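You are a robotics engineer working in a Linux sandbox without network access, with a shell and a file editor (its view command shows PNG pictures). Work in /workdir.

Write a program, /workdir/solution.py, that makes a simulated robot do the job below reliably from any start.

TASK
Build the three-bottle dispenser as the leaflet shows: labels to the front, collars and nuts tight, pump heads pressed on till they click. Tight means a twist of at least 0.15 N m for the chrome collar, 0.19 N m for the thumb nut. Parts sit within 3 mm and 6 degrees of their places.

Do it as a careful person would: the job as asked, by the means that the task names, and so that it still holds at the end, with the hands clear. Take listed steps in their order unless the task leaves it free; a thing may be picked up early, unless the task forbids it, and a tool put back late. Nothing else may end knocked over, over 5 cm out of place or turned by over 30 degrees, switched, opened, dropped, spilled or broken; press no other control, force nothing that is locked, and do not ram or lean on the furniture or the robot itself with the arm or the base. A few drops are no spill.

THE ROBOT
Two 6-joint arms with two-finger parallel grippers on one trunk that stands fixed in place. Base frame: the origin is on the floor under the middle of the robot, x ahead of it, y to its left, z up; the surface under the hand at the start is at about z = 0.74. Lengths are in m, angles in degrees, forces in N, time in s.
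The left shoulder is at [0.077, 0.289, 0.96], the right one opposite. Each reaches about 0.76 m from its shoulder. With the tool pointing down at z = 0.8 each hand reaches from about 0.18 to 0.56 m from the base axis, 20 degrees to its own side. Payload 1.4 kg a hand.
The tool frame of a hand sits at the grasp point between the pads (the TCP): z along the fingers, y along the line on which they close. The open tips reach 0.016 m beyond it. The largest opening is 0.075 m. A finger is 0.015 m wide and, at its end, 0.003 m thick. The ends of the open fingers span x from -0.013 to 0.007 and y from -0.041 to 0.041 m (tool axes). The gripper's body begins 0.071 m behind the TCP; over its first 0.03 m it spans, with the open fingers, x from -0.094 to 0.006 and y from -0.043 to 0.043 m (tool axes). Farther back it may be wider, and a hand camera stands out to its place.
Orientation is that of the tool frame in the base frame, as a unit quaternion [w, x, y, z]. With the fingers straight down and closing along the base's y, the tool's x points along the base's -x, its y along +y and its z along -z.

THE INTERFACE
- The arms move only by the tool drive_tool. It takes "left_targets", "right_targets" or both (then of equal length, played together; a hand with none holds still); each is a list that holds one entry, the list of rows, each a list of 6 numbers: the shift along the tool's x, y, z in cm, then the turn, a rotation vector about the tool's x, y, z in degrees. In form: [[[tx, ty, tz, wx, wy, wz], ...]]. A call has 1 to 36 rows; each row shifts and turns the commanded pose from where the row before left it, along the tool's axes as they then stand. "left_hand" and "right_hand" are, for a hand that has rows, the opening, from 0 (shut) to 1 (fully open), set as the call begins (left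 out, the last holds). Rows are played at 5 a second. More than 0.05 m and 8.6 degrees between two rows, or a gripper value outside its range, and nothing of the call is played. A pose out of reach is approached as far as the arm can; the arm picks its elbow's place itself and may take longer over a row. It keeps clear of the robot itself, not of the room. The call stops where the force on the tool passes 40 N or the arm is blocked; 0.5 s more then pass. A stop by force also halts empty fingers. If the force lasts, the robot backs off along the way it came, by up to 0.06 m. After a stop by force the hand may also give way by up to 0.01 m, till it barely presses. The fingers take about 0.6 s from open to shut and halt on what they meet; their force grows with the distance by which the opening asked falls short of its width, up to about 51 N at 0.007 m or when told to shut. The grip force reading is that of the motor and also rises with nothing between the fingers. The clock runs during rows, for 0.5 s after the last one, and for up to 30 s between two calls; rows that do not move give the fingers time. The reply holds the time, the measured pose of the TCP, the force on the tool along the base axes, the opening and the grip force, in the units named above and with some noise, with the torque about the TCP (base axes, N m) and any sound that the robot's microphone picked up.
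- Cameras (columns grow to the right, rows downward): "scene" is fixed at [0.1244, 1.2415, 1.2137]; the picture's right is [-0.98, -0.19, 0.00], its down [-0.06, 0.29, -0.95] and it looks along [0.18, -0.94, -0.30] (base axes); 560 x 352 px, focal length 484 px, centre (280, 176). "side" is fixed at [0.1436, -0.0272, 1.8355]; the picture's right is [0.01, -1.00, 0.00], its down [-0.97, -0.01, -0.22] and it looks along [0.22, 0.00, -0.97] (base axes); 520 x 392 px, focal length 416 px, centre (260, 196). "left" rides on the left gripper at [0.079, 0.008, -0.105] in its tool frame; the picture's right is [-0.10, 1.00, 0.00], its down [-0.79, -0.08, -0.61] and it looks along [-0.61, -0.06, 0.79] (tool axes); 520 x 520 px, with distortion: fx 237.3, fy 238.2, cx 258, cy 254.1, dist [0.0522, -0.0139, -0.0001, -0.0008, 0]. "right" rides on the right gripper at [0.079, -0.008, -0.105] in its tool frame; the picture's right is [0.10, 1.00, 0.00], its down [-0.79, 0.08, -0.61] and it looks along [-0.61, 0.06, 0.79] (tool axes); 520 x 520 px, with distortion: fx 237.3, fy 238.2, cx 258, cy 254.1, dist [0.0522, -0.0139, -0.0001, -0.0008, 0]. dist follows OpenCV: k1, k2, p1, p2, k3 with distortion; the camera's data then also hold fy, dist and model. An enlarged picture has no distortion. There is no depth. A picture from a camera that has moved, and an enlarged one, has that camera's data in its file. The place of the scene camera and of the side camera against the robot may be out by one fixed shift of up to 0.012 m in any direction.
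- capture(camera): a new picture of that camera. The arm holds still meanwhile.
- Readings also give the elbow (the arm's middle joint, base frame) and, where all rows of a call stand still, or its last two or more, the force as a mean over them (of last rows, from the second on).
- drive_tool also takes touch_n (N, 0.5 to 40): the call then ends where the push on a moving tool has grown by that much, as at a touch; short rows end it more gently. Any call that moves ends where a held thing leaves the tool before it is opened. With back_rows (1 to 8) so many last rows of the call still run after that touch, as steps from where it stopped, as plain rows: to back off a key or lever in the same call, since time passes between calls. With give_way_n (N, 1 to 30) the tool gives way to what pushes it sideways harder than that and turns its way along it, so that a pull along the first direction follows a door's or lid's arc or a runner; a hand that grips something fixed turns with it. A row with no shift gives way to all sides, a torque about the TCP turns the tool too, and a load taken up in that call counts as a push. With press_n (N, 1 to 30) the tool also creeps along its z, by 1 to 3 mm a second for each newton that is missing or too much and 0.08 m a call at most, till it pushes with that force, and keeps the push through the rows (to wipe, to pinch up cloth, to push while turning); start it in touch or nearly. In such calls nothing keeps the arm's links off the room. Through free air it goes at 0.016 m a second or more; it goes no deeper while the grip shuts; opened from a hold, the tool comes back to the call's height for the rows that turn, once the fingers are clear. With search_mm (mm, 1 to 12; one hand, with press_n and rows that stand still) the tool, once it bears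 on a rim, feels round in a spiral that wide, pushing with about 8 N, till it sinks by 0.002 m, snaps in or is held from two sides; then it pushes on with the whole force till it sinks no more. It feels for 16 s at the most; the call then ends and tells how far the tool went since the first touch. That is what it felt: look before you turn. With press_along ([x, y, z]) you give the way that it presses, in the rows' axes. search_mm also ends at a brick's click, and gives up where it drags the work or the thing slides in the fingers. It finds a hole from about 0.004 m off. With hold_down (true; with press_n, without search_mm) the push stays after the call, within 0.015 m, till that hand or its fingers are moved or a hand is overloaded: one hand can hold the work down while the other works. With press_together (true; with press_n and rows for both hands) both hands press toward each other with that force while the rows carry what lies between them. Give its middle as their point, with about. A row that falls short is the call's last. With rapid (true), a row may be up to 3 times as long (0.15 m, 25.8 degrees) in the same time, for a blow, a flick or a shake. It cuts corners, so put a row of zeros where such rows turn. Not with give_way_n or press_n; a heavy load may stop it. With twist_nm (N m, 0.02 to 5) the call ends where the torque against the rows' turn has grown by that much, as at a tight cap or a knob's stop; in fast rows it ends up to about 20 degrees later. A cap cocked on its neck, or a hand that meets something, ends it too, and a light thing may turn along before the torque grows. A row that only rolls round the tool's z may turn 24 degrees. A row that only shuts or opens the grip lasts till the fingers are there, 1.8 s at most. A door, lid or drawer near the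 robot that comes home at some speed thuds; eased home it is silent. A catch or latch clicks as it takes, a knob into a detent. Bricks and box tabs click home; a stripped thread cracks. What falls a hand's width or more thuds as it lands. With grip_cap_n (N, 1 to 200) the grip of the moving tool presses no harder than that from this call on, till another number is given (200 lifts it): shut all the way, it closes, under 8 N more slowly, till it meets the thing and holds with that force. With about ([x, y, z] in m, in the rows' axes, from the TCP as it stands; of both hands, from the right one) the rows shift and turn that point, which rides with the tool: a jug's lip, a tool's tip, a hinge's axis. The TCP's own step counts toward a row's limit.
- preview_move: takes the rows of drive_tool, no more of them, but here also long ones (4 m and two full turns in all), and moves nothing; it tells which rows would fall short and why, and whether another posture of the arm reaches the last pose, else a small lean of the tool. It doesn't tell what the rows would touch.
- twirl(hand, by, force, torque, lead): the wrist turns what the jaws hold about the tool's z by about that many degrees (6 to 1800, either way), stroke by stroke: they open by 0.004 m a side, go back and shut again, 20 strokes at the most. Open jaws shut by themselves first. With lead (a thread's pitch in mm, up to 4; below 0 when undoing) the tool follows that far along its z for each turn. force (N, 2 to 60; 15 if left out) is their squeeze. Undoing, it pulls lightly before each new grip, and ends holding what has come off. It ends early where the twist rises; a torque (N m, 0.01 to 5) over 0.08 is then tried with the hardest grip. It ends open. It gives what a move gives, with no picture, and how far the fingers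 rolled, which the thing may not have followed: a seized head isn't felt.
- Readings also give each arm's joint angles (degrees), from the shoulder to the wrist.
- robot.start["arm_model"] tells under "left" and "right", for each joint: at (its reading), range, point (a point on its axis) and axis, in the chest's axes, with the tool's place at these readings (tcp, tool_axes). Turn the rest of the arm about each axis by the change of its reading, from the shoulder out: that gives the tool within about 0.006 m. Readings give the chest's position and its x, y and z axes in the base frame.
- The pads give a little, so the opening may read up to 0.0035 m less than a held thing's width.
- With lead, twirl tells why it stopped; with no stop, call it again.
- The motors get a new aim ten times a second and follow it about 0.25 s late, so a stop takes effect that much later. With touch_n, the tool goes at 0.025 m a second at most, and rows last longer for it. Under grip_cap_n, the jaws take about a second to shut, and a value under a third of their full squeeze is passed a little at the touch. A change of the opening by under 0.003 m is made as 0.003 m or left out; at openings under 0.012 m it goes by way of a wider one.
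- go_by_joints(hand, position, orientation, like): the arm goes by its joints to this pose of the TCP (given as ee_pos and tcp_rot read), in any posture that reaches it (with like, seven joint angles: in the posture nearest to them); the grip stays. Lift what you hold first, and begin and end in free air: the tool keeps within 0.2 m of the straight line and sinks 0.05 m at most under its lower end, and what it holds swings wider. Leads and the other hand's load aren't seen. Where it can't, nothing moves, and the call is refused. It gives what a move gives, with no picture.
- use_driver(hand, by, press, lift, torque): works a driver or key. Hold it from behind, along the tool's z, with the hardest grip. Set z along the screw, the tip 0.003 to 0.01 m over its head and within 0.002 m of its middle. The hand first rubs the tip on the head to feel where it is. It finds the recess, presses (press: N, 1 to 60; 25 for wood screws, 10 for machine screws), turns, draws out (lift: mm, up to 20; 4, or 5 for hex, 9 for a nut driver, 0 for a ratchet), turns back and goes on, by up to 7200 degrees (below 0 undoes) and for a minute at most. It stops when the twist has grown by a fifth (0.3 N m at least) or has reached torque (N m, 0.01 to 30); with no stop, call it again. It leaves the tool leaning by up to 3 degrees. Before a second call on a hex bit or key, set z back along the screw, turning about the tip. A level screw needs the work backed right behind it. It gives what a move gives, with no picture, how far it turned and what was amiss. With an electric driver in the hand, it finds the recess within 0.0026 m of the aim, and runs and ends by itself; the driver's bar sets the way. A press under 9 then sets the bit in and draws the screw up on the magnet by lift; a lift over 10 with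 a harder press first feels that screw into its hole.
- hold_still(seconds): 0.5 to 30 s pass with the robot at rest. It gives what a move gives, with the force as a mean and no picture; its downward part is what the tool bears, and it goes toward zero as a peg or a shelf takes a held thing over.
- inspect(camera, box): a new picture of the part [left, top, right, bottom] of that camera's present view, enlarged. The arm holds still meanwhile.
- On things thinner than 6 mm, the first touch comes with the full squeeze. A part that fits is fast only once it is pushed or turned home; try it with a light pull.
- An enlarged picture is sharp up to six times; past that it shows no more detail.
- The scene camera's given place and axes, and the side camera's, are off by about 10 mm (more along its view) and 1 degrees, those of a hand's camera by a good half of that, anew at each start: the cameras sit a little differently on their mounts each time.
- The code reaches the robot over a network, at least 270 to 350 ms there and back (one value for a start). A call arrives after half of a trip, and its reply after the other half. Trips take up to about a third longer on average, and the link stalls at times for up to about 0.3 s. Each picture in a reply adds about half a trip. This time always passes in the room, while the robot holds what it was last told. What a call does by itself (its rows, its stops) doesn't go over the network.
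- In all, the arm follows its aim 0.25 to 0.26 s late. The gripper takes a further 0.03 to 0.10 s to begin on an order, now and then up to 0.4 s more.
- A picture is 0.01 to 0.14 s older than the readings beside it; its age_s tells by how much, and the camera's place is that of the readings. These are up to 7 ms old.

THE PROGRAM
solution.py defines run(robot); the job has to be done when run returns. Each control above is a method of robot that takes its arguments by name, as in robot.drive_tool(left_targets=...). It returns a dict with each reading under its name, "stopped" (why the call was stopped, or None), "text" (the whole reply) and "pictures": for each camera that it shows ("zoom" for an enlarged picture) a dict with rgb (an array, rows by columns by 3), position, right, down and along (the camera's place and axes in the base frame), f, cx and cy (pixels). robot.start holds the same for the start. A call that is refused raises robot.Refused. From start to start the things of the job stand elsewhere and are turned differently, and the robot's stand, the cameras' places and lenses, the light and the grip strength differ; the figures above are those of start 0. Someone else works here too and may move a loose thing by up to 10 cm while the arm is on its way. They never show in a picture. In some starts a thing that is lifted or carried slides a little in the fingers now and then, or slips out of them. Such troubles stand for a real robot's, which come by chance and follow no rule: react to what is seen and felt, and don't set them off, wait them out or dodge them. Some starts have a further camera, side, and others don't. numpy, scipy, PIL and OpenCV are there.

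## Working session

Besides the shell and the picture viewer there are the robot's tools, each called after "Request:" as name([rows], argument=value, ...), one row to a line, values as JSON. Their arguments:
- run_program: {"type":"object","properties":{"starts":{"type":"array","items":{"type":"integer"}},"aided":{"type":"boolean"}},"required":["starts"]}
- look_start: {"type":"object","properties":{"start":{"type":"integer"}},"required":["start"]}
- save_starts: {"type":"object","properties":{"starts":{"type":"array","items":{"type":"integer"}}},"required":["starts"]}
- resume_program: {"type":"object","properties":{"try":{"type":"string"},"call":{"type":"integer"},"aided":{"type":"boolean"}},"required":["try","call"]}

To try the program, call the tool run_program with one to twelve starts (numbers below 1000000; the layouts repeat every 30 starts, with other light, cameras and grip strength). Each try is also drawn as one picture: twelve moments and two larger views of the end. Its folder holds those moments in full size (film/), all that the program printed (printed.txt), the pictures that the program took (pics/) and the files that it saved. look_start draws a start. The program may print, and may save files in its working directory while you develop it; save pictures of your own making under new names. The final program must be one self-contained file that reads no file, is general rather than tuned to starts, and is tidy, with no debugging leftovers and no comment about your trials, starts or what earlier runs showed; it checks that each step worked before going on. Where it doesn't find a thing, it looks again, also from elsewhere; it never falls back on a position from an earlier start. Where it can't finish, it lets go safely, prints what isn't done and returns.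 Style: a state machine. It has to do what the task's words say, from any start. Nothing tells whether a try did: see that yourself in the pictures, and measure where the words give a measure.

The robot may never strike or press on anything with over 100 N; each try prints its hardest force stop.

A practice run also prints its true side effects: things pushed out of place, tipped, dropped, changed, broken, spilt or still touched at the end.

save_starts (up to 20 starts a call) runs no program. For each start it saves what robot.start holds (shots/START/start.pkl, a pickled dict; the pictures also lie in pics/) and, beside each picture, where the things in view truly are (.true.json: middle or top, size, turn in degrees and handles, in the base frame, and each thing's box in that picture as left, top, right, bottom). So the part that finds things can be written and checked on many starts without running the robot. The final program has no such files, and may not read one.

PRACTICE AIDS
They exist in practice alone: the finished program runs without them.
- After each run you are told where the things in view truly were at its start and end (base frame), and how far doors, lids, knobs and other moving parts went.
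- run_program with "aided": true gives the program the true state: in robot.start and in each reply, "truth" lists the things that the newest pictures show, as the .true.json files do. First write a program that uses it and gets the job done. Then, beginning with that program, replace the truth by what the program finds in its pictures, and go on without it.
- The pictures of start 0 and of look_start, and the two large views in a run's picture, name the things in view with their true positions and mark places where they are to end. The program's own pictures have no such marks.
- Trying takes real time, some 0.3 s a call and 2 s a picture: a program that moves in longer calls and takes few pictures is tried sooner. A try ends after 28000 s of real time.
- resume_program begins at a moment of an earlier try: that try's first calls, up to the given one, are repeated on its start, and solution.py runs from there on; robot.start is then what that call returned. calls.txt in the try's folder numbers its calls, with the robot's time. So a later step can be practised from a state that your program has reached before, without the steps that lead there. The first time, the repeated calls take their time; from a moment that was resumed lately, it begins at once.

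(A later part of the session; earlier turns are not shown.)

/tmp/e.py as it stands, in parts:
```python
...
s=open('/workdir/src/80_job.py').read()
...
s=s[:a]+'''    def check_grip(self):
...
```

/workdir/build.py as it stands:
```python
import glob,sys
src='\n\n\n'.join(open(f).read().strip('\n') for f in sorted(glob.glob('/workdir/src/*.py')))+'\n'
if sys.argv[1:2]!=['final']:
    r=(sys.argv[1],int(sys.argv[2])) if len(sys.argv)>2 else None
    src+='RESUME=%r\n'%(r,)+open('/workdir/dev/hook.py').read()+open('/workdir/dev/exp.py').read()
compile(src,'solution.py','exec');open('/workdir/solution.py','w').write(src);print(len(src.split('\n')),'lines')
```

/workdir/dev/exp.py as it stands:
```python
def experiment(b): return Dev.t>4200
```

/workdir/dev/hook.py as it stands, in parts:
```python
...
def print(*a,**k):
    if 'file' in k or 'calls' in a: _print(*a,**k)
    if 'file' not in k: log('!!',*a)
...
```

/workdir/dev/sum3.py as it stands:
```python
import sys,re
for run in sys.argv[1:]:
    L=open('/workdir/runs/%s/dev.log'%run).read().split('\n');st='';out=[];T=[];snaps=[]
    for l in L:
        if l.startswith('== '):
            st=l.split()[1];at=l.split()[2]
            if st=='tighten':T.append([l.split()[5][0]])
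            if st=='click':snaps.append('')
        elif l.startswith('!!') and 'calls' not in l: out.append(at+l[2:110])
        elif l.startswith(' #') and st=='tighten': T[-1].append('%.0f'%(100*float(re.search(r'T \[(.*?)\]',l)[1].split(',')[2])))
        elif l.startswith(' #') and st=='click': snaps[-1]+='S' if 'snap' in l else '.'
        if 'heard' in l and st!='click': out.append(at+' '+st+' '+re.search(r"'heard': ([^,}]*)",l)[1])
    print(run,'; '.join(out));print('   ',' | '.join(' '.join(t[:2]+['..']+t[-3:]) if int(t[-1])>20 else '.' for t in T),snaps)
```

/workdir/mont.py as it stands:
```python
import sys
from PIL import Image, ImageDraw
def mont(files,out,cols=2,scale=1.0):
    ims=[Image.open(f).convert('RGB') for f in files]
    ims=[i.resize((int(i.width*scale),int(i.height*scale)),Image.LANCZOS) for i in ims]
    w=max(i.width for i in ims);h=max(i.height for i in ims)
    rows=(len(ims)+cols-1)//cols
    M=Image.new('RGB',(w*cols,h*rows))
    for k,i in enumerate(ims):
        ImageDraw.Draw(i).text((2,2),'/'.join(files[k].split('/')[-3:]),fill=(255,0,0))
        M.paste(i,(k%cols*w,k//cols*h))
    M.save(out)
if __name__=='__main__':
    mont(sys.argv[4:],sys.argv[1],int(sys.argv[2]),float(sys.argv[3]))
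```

View /tmp/m.png

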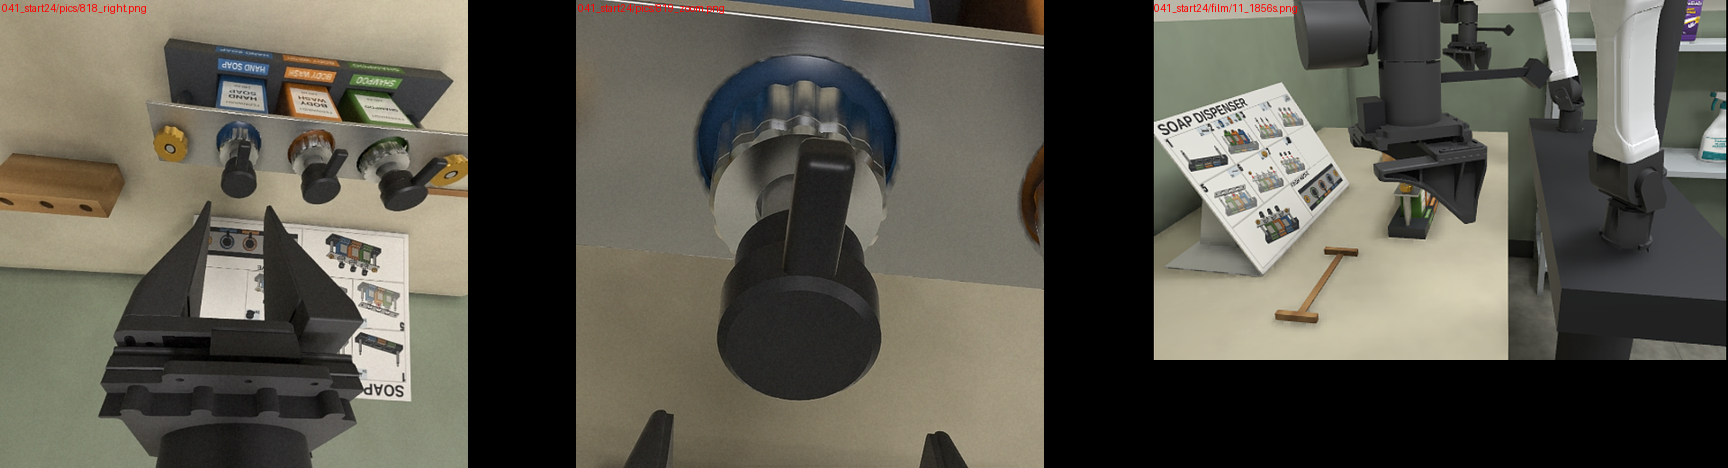

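View /workdir/runs/041_start25/film.png

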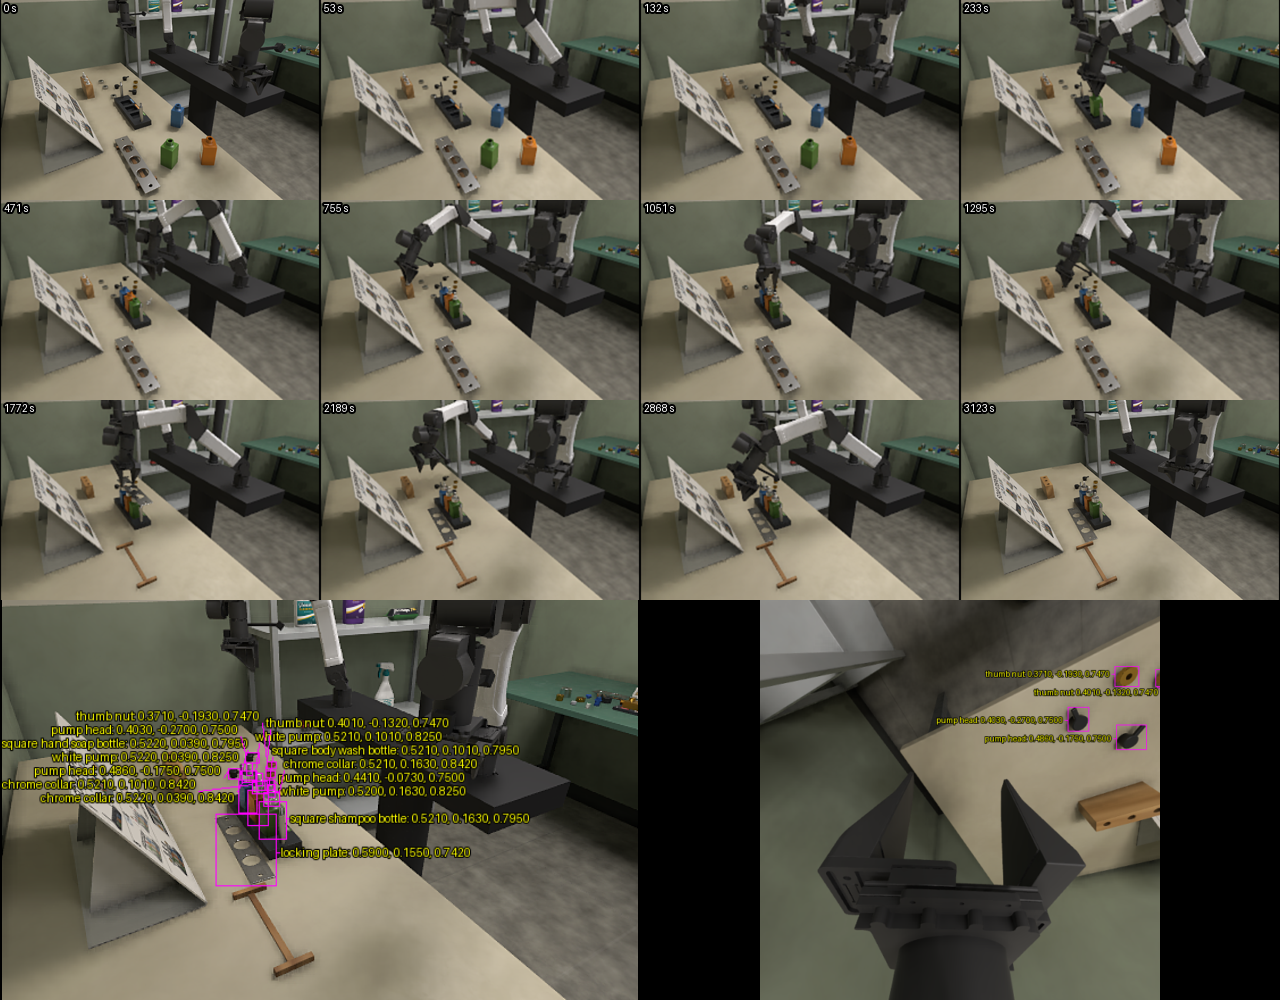

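```bash
cd /workdir && cat runs/041_start25/pics/$(ls runs/041_start25/pics | grep zoom.json | head -1) | head -c 600; echo; python3 - <<'E'
import glob,re
def index(run):
    calls=[l.split() for l in open('runs/%s/calls.txt'%run) if re.match(r'\d',l)]
    pics=sorted([f for f in glob.glob('runs/%s/pics/*.png'%run) if '/000_' not in f],key=lambda f:int(f.split('/')[-1].split('_')[0]))
    pc=[c for c in calls if c[3] in('capture','inspect')]
    return list(zip(pc,pics)),len(pc),len(pics)
z,a,b=index('041_start25');print(a,b)
print(' '.join('%s@%s:%s'%(c[0],c[1][:-2],f.split('/')[-1][:-4]) for c,f in z if 1400<float(c[1])<1900))
E
```

```text
{"position": [0.3709, 0.2255, 1.0342], "right": [0.4616, 0.8803, -0.1098], "down": [0.5398, -0.1804, 0.8222], "along": [0.704, -0.4388, -0.5584], "f": 590.8, "cx": 258.5, "cy": 328.9, "age_s": 0.048}
389 389
574@1431:633_zoom 596@1467:656_zoom 618@1503:678_zoom 640@1540:701_zoom 649@1555:710_right 650@1556:711_zoom 653@1573:714_zoom 655@1577:716_zoom 658@1582:719_zoom 660@1588:721_zoom 662@1593:723_zoom 664@1598:726_zoom 667@1619:729_zoom 670@1624:732_zoom 672@1627:734_zoom 674@1633:736_zoom 676@1638:738_zoom 679@1646:741_zoom 681@1650:743_zoom 684@1655:746_zoom 686@1658:748_zoom 692@1672:754_left 694@1677:756_zoom 696@1683:759_left 697@1683:760_zoom 699@1690:762_left 700@1690:763_zoom 703@1701:766_left 704@1702:767_zoom 706@1737:769_left 708@1743:771_zoom 710@1746:773_zoom 714@1754:777_zoom 716@1761:779_zoom 718@1768:781_zoom 720@1772:784_zoom 722@1777:786_zoom 724@1782:788_zoom 727@1793:791_zoom 729@1801:793_zoom 732@1817:796_zoom 734@1824:798_zoom 737@1831:801_zoom 739@1834:803_zoom 741@1837:805_zoom 746@1851:810_left 747@1852:811_zoom 749@1856:813_zoom 751@1866:816_zoom 753@1878:818_zoom 755@1891:820_zoom
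```

```bash
cd /workdir && P=runs/041_start25/pics; python3 mont.py /tmp/m.png 5 0.66 $P/{714,719,721,726,729,736,743,748,763,773,777,781,788,791,793}_zoom.png $P/{796,798,803,805,811}_zoom.png
```

```text
(no output)
```

View /tmp/m.png

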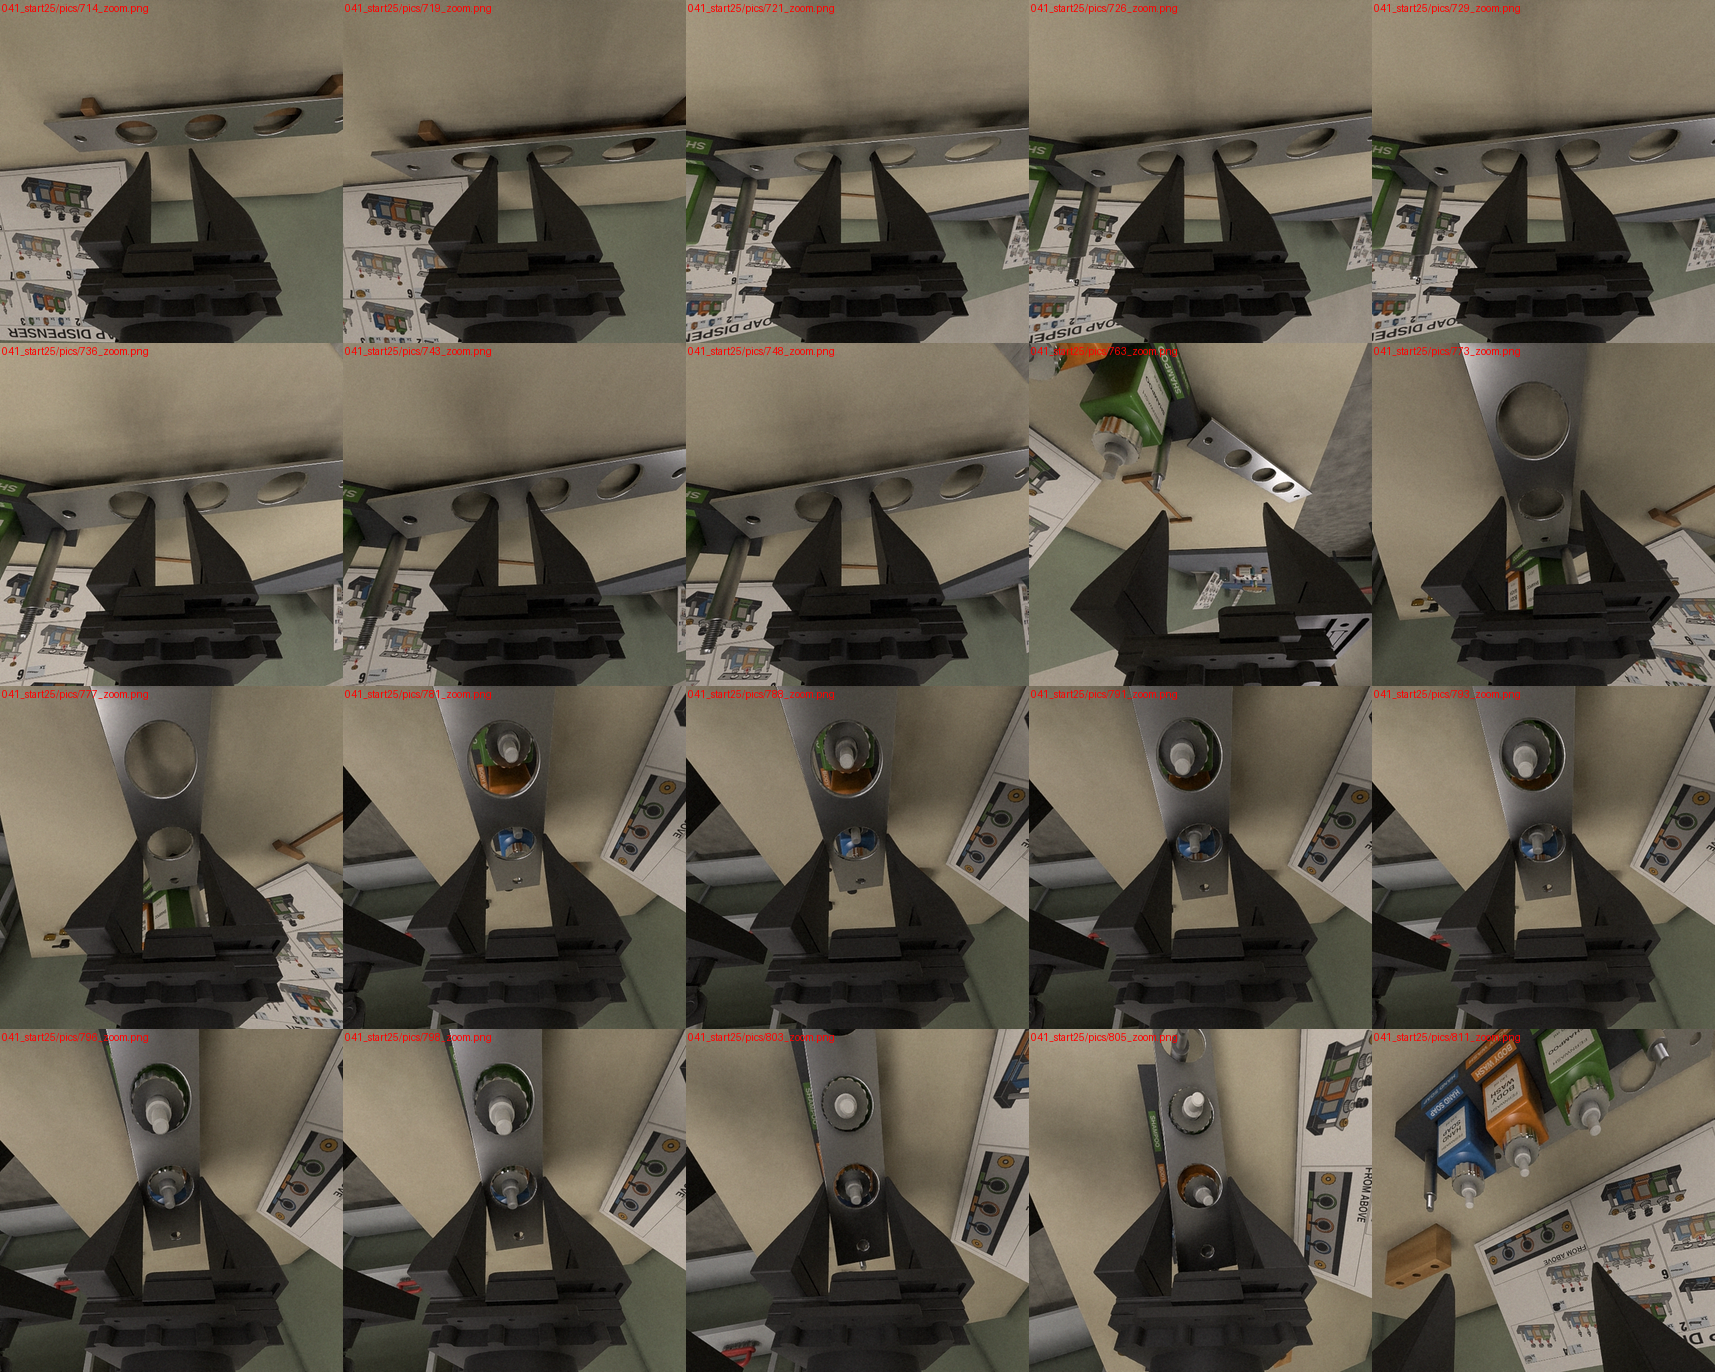

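```bash
cd /workdir && cat dev/exp_noscrew.py; cp dev/exp_noscrew.py dev/exp.py; python3 build.py; grep -n -A14 "def plate_shape" src/20_shapes.py
```

```text
def experiment(b): return Dev.t>3000
Builder.unhand=lambda s:'release'
Builder.click=lambda s:'release'
def x_done(s,thing):
    if thing in s.loose: s.loose.remove(thing)
    s.built.append(thing);s.job.thing=thing;thing.pose=lifted(s.seat(s.job),thing.kind.slack);return 'choose'
_verify=Builder.verify
def x_verify(s):
    if s.plan.seated and s.plan.slack: s.sight_stand();return x_done(s,s.plan.thing)
    return _verify(s)
Builder.verify=x_verify
2398 lines
125:def plate_shape():
126-    shape = Shape(4).block((-25, 25), (-132, 132), (0, 4)).rectangle((-25, 25), (-132, 132), (4,))
127-    for y in POCKETS:
128-        shape.ring(18.7, 4, (0, y))
129-    for y in POSTS:
130-        shape.ring(4.6, 4, (0, y))
131-    return shape
132-
133-
134-STAND = stand_shape()
135-LABEL = np.mgrid[-22:-21, -13:14:3, 31:69:4].reshape(3, -1).T * MM
136-DECK = Shape(5).block((-200, 168), (-445, 445), (800, 864))
137-UNSEEN = Shape(5).block((165, 900), (-900, 900), (700, 860))    # the table, until it is surveyed
138-RACK = Shape(5).block((-18, 18), (-25, 25), (-6, 66))       # around one pump
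139-CRADLE = Shape(5).block((-31, 31), (85, 95), (-12, -1)).block((-31, 31), (-95, -85), (-12, -1))
```

Request:
run_program(starts=[25,20,21,55], aided=true)

```text
start 25: the program ran to its end; ended at 3672 s after 707 calls; force stops 0; side effects: hk disp pump2 is still touched; picture: runs/042_start25/film.png
truly, at the start (base frame, m): square shampoo bottle middle [0.53, 0.456, 0.789], turned -62.0 degrees; white pump middle [0.65, -0.152, 0.795], turned -90.0 degrees; square body wash bottle middle [0.412, 0.508, 0.789], turned 59.0 degrees; white pump middle [0.65, -0.2, 0.795], turned -90.0 degrees; square hand soap bottle middle [0.386, 0.283, 0.789], turned -53.0 degrees; white pump middle [0.65, -0.248, 0.795], turned -90.0 degrees; locking plate middle [0.63, 0.4, 0.754], turned -90.0 degrees; chrome collar middle [0.545, -0.08, 0.747], turned -82.0 degrees; pump head middle [0.441, -0.073, 0.75], turned 49.0 degrees; chrome collar middle [0.551, -0.209, 0.747], turned -79.0 degrees; pump head middle [0.486, -0.175, 0.75], turned -129.0 degrees; chrome collar middle [0.552, -0.297, 0.747], turned -57.0 degrees; pump head middle [0.403, -0.27, 0.75], turned -74.0 degrees; thumb nut middle [0.401, -0.132, 0.747], turned -118.0 degrees; thumb nut middle [0.371, -0.193, 0.747], turned -95.0 degrees
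truly, at the end (base frame, m): square shampoo bottle middle [0.521, 0.162, 0.795], turned -90.0 degrees; white pump middle [0.376, 0.03, 0.789], turned -89.0 degrees; square body wash bottle middle [0.519, 0.099, 0.795], turned -90.0 degrees; white pump middle [0.65, -0.2, 0.795], turned -90.0 degrees; square hand soap bottle middle [0.521, 0.037, 0.795], turned -90.0 degrees; white pump middle [0.144, 0.03, 0.144], turned 114.0 degrees; locking plate middle [0.63, 0.4, 0.754], turned -90.0 degrees; chrome collar middle [0.545, -0.08, 0.747], turned -82.0 degrees; pump head middle [0.441, -0.073, 0.75], turned 49.0 degrees; chrome collar middle [0.551, -0.209, 0.747], turned -79.0 degrees; pump head middle [0.486, -0.175, 0.75], turned -129.0 degrees; chrome collar middle [0.552, -0.297, 0.747], turned -57.0 degrees; pump head middle [0.403, -0.27, 0.75], turned -74.0 degrees; thumb nut middle [0.401, -0.132, 0.747], turned -118.0 degrees; thumb nut middle [0.371, -0.193, 0.747], turned -95.0 degrees; dispenser stand middle [0.52, 0.1, 0.795], turned -90.0 degrees
calls 707 time 3670.6 real 4737

start 20: the program ran to its end; ended at 1762 s after 717 calls; force stops 0; side effects: none; picture: runs/042_start20/film.png
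truly, at the start (base frame, m): square shampoo bottle middle [0.333, 0.392, 0.789], turned -3.0 degrees; white pump middle [0.6, -0.152, 0.795], turned -90.0 degrees; square body wash bottle middle [0.51, 0.494, 0.789], turned 69.0 degrees; white pump middle [0.6, -0.2, 0.795], turned -90.0 degrees; square hand soap bottle middle [0.483, 0.331, 0.789], turned -119.0 degrees; white pump middle [0.6, -0.248, 0.795], turned -90.0 degrees; locking plate middle [0.58, 0.4, 0.754], turned -90.0 degrees; chrome collar middle [0.425, -0.165, 0.747], turned 55.0 degrees; pump head middle [0.498, -0.083, 0.75], turned -85.0 degrees; chrome collar middle [0.515, -0.216, 0.747], turned -97.0 degrees; pump head middle [0.381, -0.101, 0.75], turned 62.0 degrees; chrome collar middle [0.395, -0.237, 0.747], turned -72.0 degrees; pump head middle [0.446, -0.302, 0.75], turned -71.0 degrees; thumb nut middle [0.315, -0.181, 0.747], turned -53.0 degrees; thumb nut middle [0.319, -0.233, 0.747], turned -126.0 degrees; dispenser stand middle [0.47, 0.1, 0.795], turned -90.0 degrees
truly, at the end (base frame, m): square shampoo bottle middle [0.47, 0.163, 0.795], turned -90.0 degrees; white pump middle [0.471, 0.1, 0.825], turned -51.0 degrees; square body wash bottle middle [0.471, 0.101, 0.795], turned -90.0 degrees; white pump middle [0.471, 0.039, 0.825], turned -67.0 degrees; square hand soap bottle middle [0.47, 0.039, 0.795], turned -90.0 degrees; white pump middle [0.47, 0.163, 0.825], turned -124.0 degrees; locking plate middle [0.471, 0.101, 0.834], turned -90.0 degrees; chrome collar middle [0.47, 0.039, 0.848], turned 53.0 degrees; pump head middle [0.461, 0.1, 0.881], turned -91.0 degrees; chrome collar middle [0.471, 0.101, 0.848], turned -57.0 degrees; pump head middle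 [0.461, 0.039, 0.881], turned -90.0 degrees; chrome collar middle [0.47, 0.163, 0.848], turned 29.0 degrees; pump head middle [0.459, 0.163, 0.881], turned -91.0 degrees; thumb nut middle [0.47, 0.216, 0.85], turned -24.0 degrees; thumb nut middle [0.47, -0.016, 0.85], turned -22.0 degrees
calls 717 time 1761.4 real 2055

start 21: the program ran to its end; ended at 1034 s after 445 calls; force stops 0; side effects: none; picture: runs/042_start21/film.png
truly, at the start (base frame, m): square shampoo bottle middle [0.474, 0.461, 0.789], turned -102.0 degrees; white pump middle [0.6, -0.102, 0.795], turned -90.0 degrees; square body wash bottle middle [0.357, 0.583, 0.789], turned 92.0 degrees; white pump middle [0.6, -0.15, 0.795], turned -90.0 degrees; square hand soap bottle middle [0.374, 0.334, 0.789], turned -63.0 degrees; white pump middle [0.6, -0.198, 0.795], turned -90.0 degrees; locking plate middle [0.58, 0.45, 0.754], turned -90.0 degrees; chrome collar middle [0.372, 0.001, 0.747], turned 11.0 degrees; pump head middle [0.409, -0.061, 0.75], turned -37.0 degrees; chrome collar middle [0.512, -0.098, 0.747], turned -62.0 degrees; pump head middle [0.407, -0.126, 0.75], turned -76.0 degrees; chrome collar middle [0.554, -0.229, 0.747], turned -73.0 degrees; pump head middle [0.411, -0.209, 0.75], turned -74.0 degrees; thumb nut middle [0.319, -0.121, 0.747], turned -98.0 degrees; thumb nut middle [0.321, -0.216, 0.747], turned -65.0 degrees; dispenser stand middle [0.47, 0.15, 0.795], turned -90.0 degrees
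truly, at the end (base frame, m): square shampoo bottle middle [0.47, 0.211, 0.795], turned -90.0 degrees; white pump middle [0.47, 0.211, 0.825], turned -2.0 degrees; square body wash bottle middle [0.47, 0.151, 0.795], turned -90.0 degrees; white pump middle [0.47, 0.088, 0.825], turned -98.0 degrees; square hand soap bottle middle [0.47, 0.088, 0.795], turned -90.0 degrees; white pump middle [0.469, 0.151, 0.825], turned -90.0 degrees; locking plate middle [0.471, 0.151, 0.834], turned -90.0 degrees; chrome collar middle [0.47, 0.211, 0.848], turned 84.0 degrees; pump head middle [0.459, 0.151, 0.881], turned -89.0 degrees; chrome collar middle [0.47, 0.151, 0.848], turned -18.0 degrees; pump head middle [0.46, 0.211, 0.881], turned -91.0 degrees; chrome collar middle [0.47, 0.088, 0.848], turned -65.0 degrees; pump head middle [0.46, 0.088, 0.881], turned -90.0 degrees; thumb nut middle [0.47, 0.266, 0.85], turned 7.0 degrees; thumb nut middle [0.47, 0.034, 0.85], turned -99.0 degrees; dispenser stand middle [0.47, 0.15, 0.795], turned -90.0 degrees
calls 445 time 1033.4 real 1093

start 55: the program ran to its end; ended at 1574 s after 618 calls; force stops 0; side effects: none; picture: runs/042_start55/film.png
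truly, at the start (base frame, m): square shampoo bottle middle [0.53, 0.456, 0.789], turned -62.0 degrees; white pump middle [0.65, -0.152, 0.795], turned -90.0 degrees; square body wash bottle middle [0.412, 0.508, 0.789], turned 59.0 degrees; white pump middle [0.65, -0.2, 0.795], turned -90.0 degrees; square hand soap bottle middle [0.385, 0.283, 0.789], turned -53.0 degrees; white pump middle [0.65, -0.248, 0.795], turned -90.0 degrees; locking plate middle [0.63, 0.4, 0.754], turned -90.0 degrees; chrome collar middle [0.545, -0.079, 0.747], turned -82.0 degrees; pump head middle [0.441, -0.073, 0.75], turned 49.0 degrees; chrome collar middle [0.552, -0.209, 0.747], turned -79.0 degrees; pump head middle [0.486, -0.175, 0.75], turned -129.0 degrees; chrome collar middle [0.552, -0.297, 0.747], turned -57.0 degrees; pump head middle [0.403, -0.27, 0.75], turned -74.0 degrees; thumb nut middle [0.401, -0.132, 0.747], turned -118.0 degrees; thumb nut middle [0.371, -0.193, 0.747], turned -95.0 degrees
truly, at the end (base frame, m): square shampoo bottle middle [0.52, 0.163, 0.795], turned -90.0 degrees; white pump middle [0.521, 0.038, 0.825], turned -71.0 degrees; square body wash bottle middle [0.521, 0.101, 0.795], turned -90.0 degrees; white pump middle [0.519, 0.163, 0.825], turned -10.0 degrees; square hand soap bottle middle [0.521, 0.038, 0.795], turned -90.0 degrees; white pump middle [0.521, 0.1, 0.825], turned -71.0 degrees; locking plate middle [0.52, 0.099, 0.834], turned -90.0 degrees; chrome collar middle [0.52, 0.163, 0.848], turned 24.0 degrees; pump head middle [0.511, 0.038, 0.88], turned -90.0 degrees; chrome collar middle [0.521, 0.038, 0.848], turned -18.0 degrees; pump head middle [0.511, 0.1, 0.881], turned -90.0 degrees; chrome collar middle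 [0.521, 0.101, 0.848], turned -32.0 degrees; pump head middle [0.509, 0.163, 0.881], turned -89.0 degrees; thumb nut middle [0.52, 0.216, 0.85], turned -90.0 degrees; thumb nut middle [0.52, -0.016, 0.85], turned -35.0 degrees
calls 618 time 1573.6 real 1900
```

```bash
cd /workdir && cp dev/final_candidate4.py solution.py && wc -l solution.py && ls runs | tail -20 && python3 dev/sum3.py 042_start25 042_start20 042_start21 042_start55
```

```text
2263 solution.py
038_start97
038_start98
039_start101
039_start107
039_start91
039_start93
040_start20
040_start21
040_start22
040_start23
041_start24
041_start25
041_start26
041_start27
041_start28
041_start29
042_start20
042_start21
042_start25
042_start55
042_start25 @170 release 'thud'; @172 verify: the pump does not sit right; @440 verify: the pump does not sit right
     []
042_start20 @101 read_label: the label of the orange bottle was not found; @277 verify: the pump does not sit right; @482 verify: the plate does not sit right; @505 align: the stand is not where it was; @509 align: the stand is not where it was; @512 bring: no clear way for the left hand; @514 bring: no clear way for the left hand; @606 approach: the head is not where it was; @716 The dispenser is built.
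     ['', '', '']
042_start21 @444 The dispenser is built.
     ['', '', '']
042_start55 @177 verify: the pump does not sit right; @400 insert: the plate does not go down; @409 recover: the plate is not in the fingers; @561 grip: the fingers missed the head; @617 The dispenser is built.
     ['', '', '']
```

```bash
cd /workdir && ls runs/042_start25 && sed -n 1,400p runs/042_start25/dev.log | cut -c1-220 | awk '/@1[3-9][0-9]/' | head -120
```

```text
calls.txt
dev.log
film
film.png
pics
printed.txt
s
solution.py
v
== choose @130 317s real289 bottle -62
== approach @130 317s real290 bottle -62 left pitch/roll [23.  0.] az-30 seat cost1.0
== grip @132 324s real294 bottle -62
== lift @136 333s real301 bottle -62
== bring @138 335s real304 bottle -62
== align @139 341s real310 bottle -62
== insert @151 354s real327 bottle -62
== release @153 358s real333 bottle -62
== verify @155 363s real337 bottle -62
== choose @157 363s real338 bottle -62
== approach @157 363s real359 pump 62 right pitch/roll [36.  0.] az0 STOPOVER cost21.6
== grip @160 395s real375 pump 62
== lift @163 401s real379 pump 62
== bring @165 405s real384 pump 62
== align @166 412s real392 pump 62
== insert @167 412s real393 pump 62
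== release @170 423s real404 pump 62
== verify @172 428s real409 pump 62
== recover @177 439s real420 pump 62
== check_stand @179 444s real423 pump 62
== search @183 458s real436 pump 62
```

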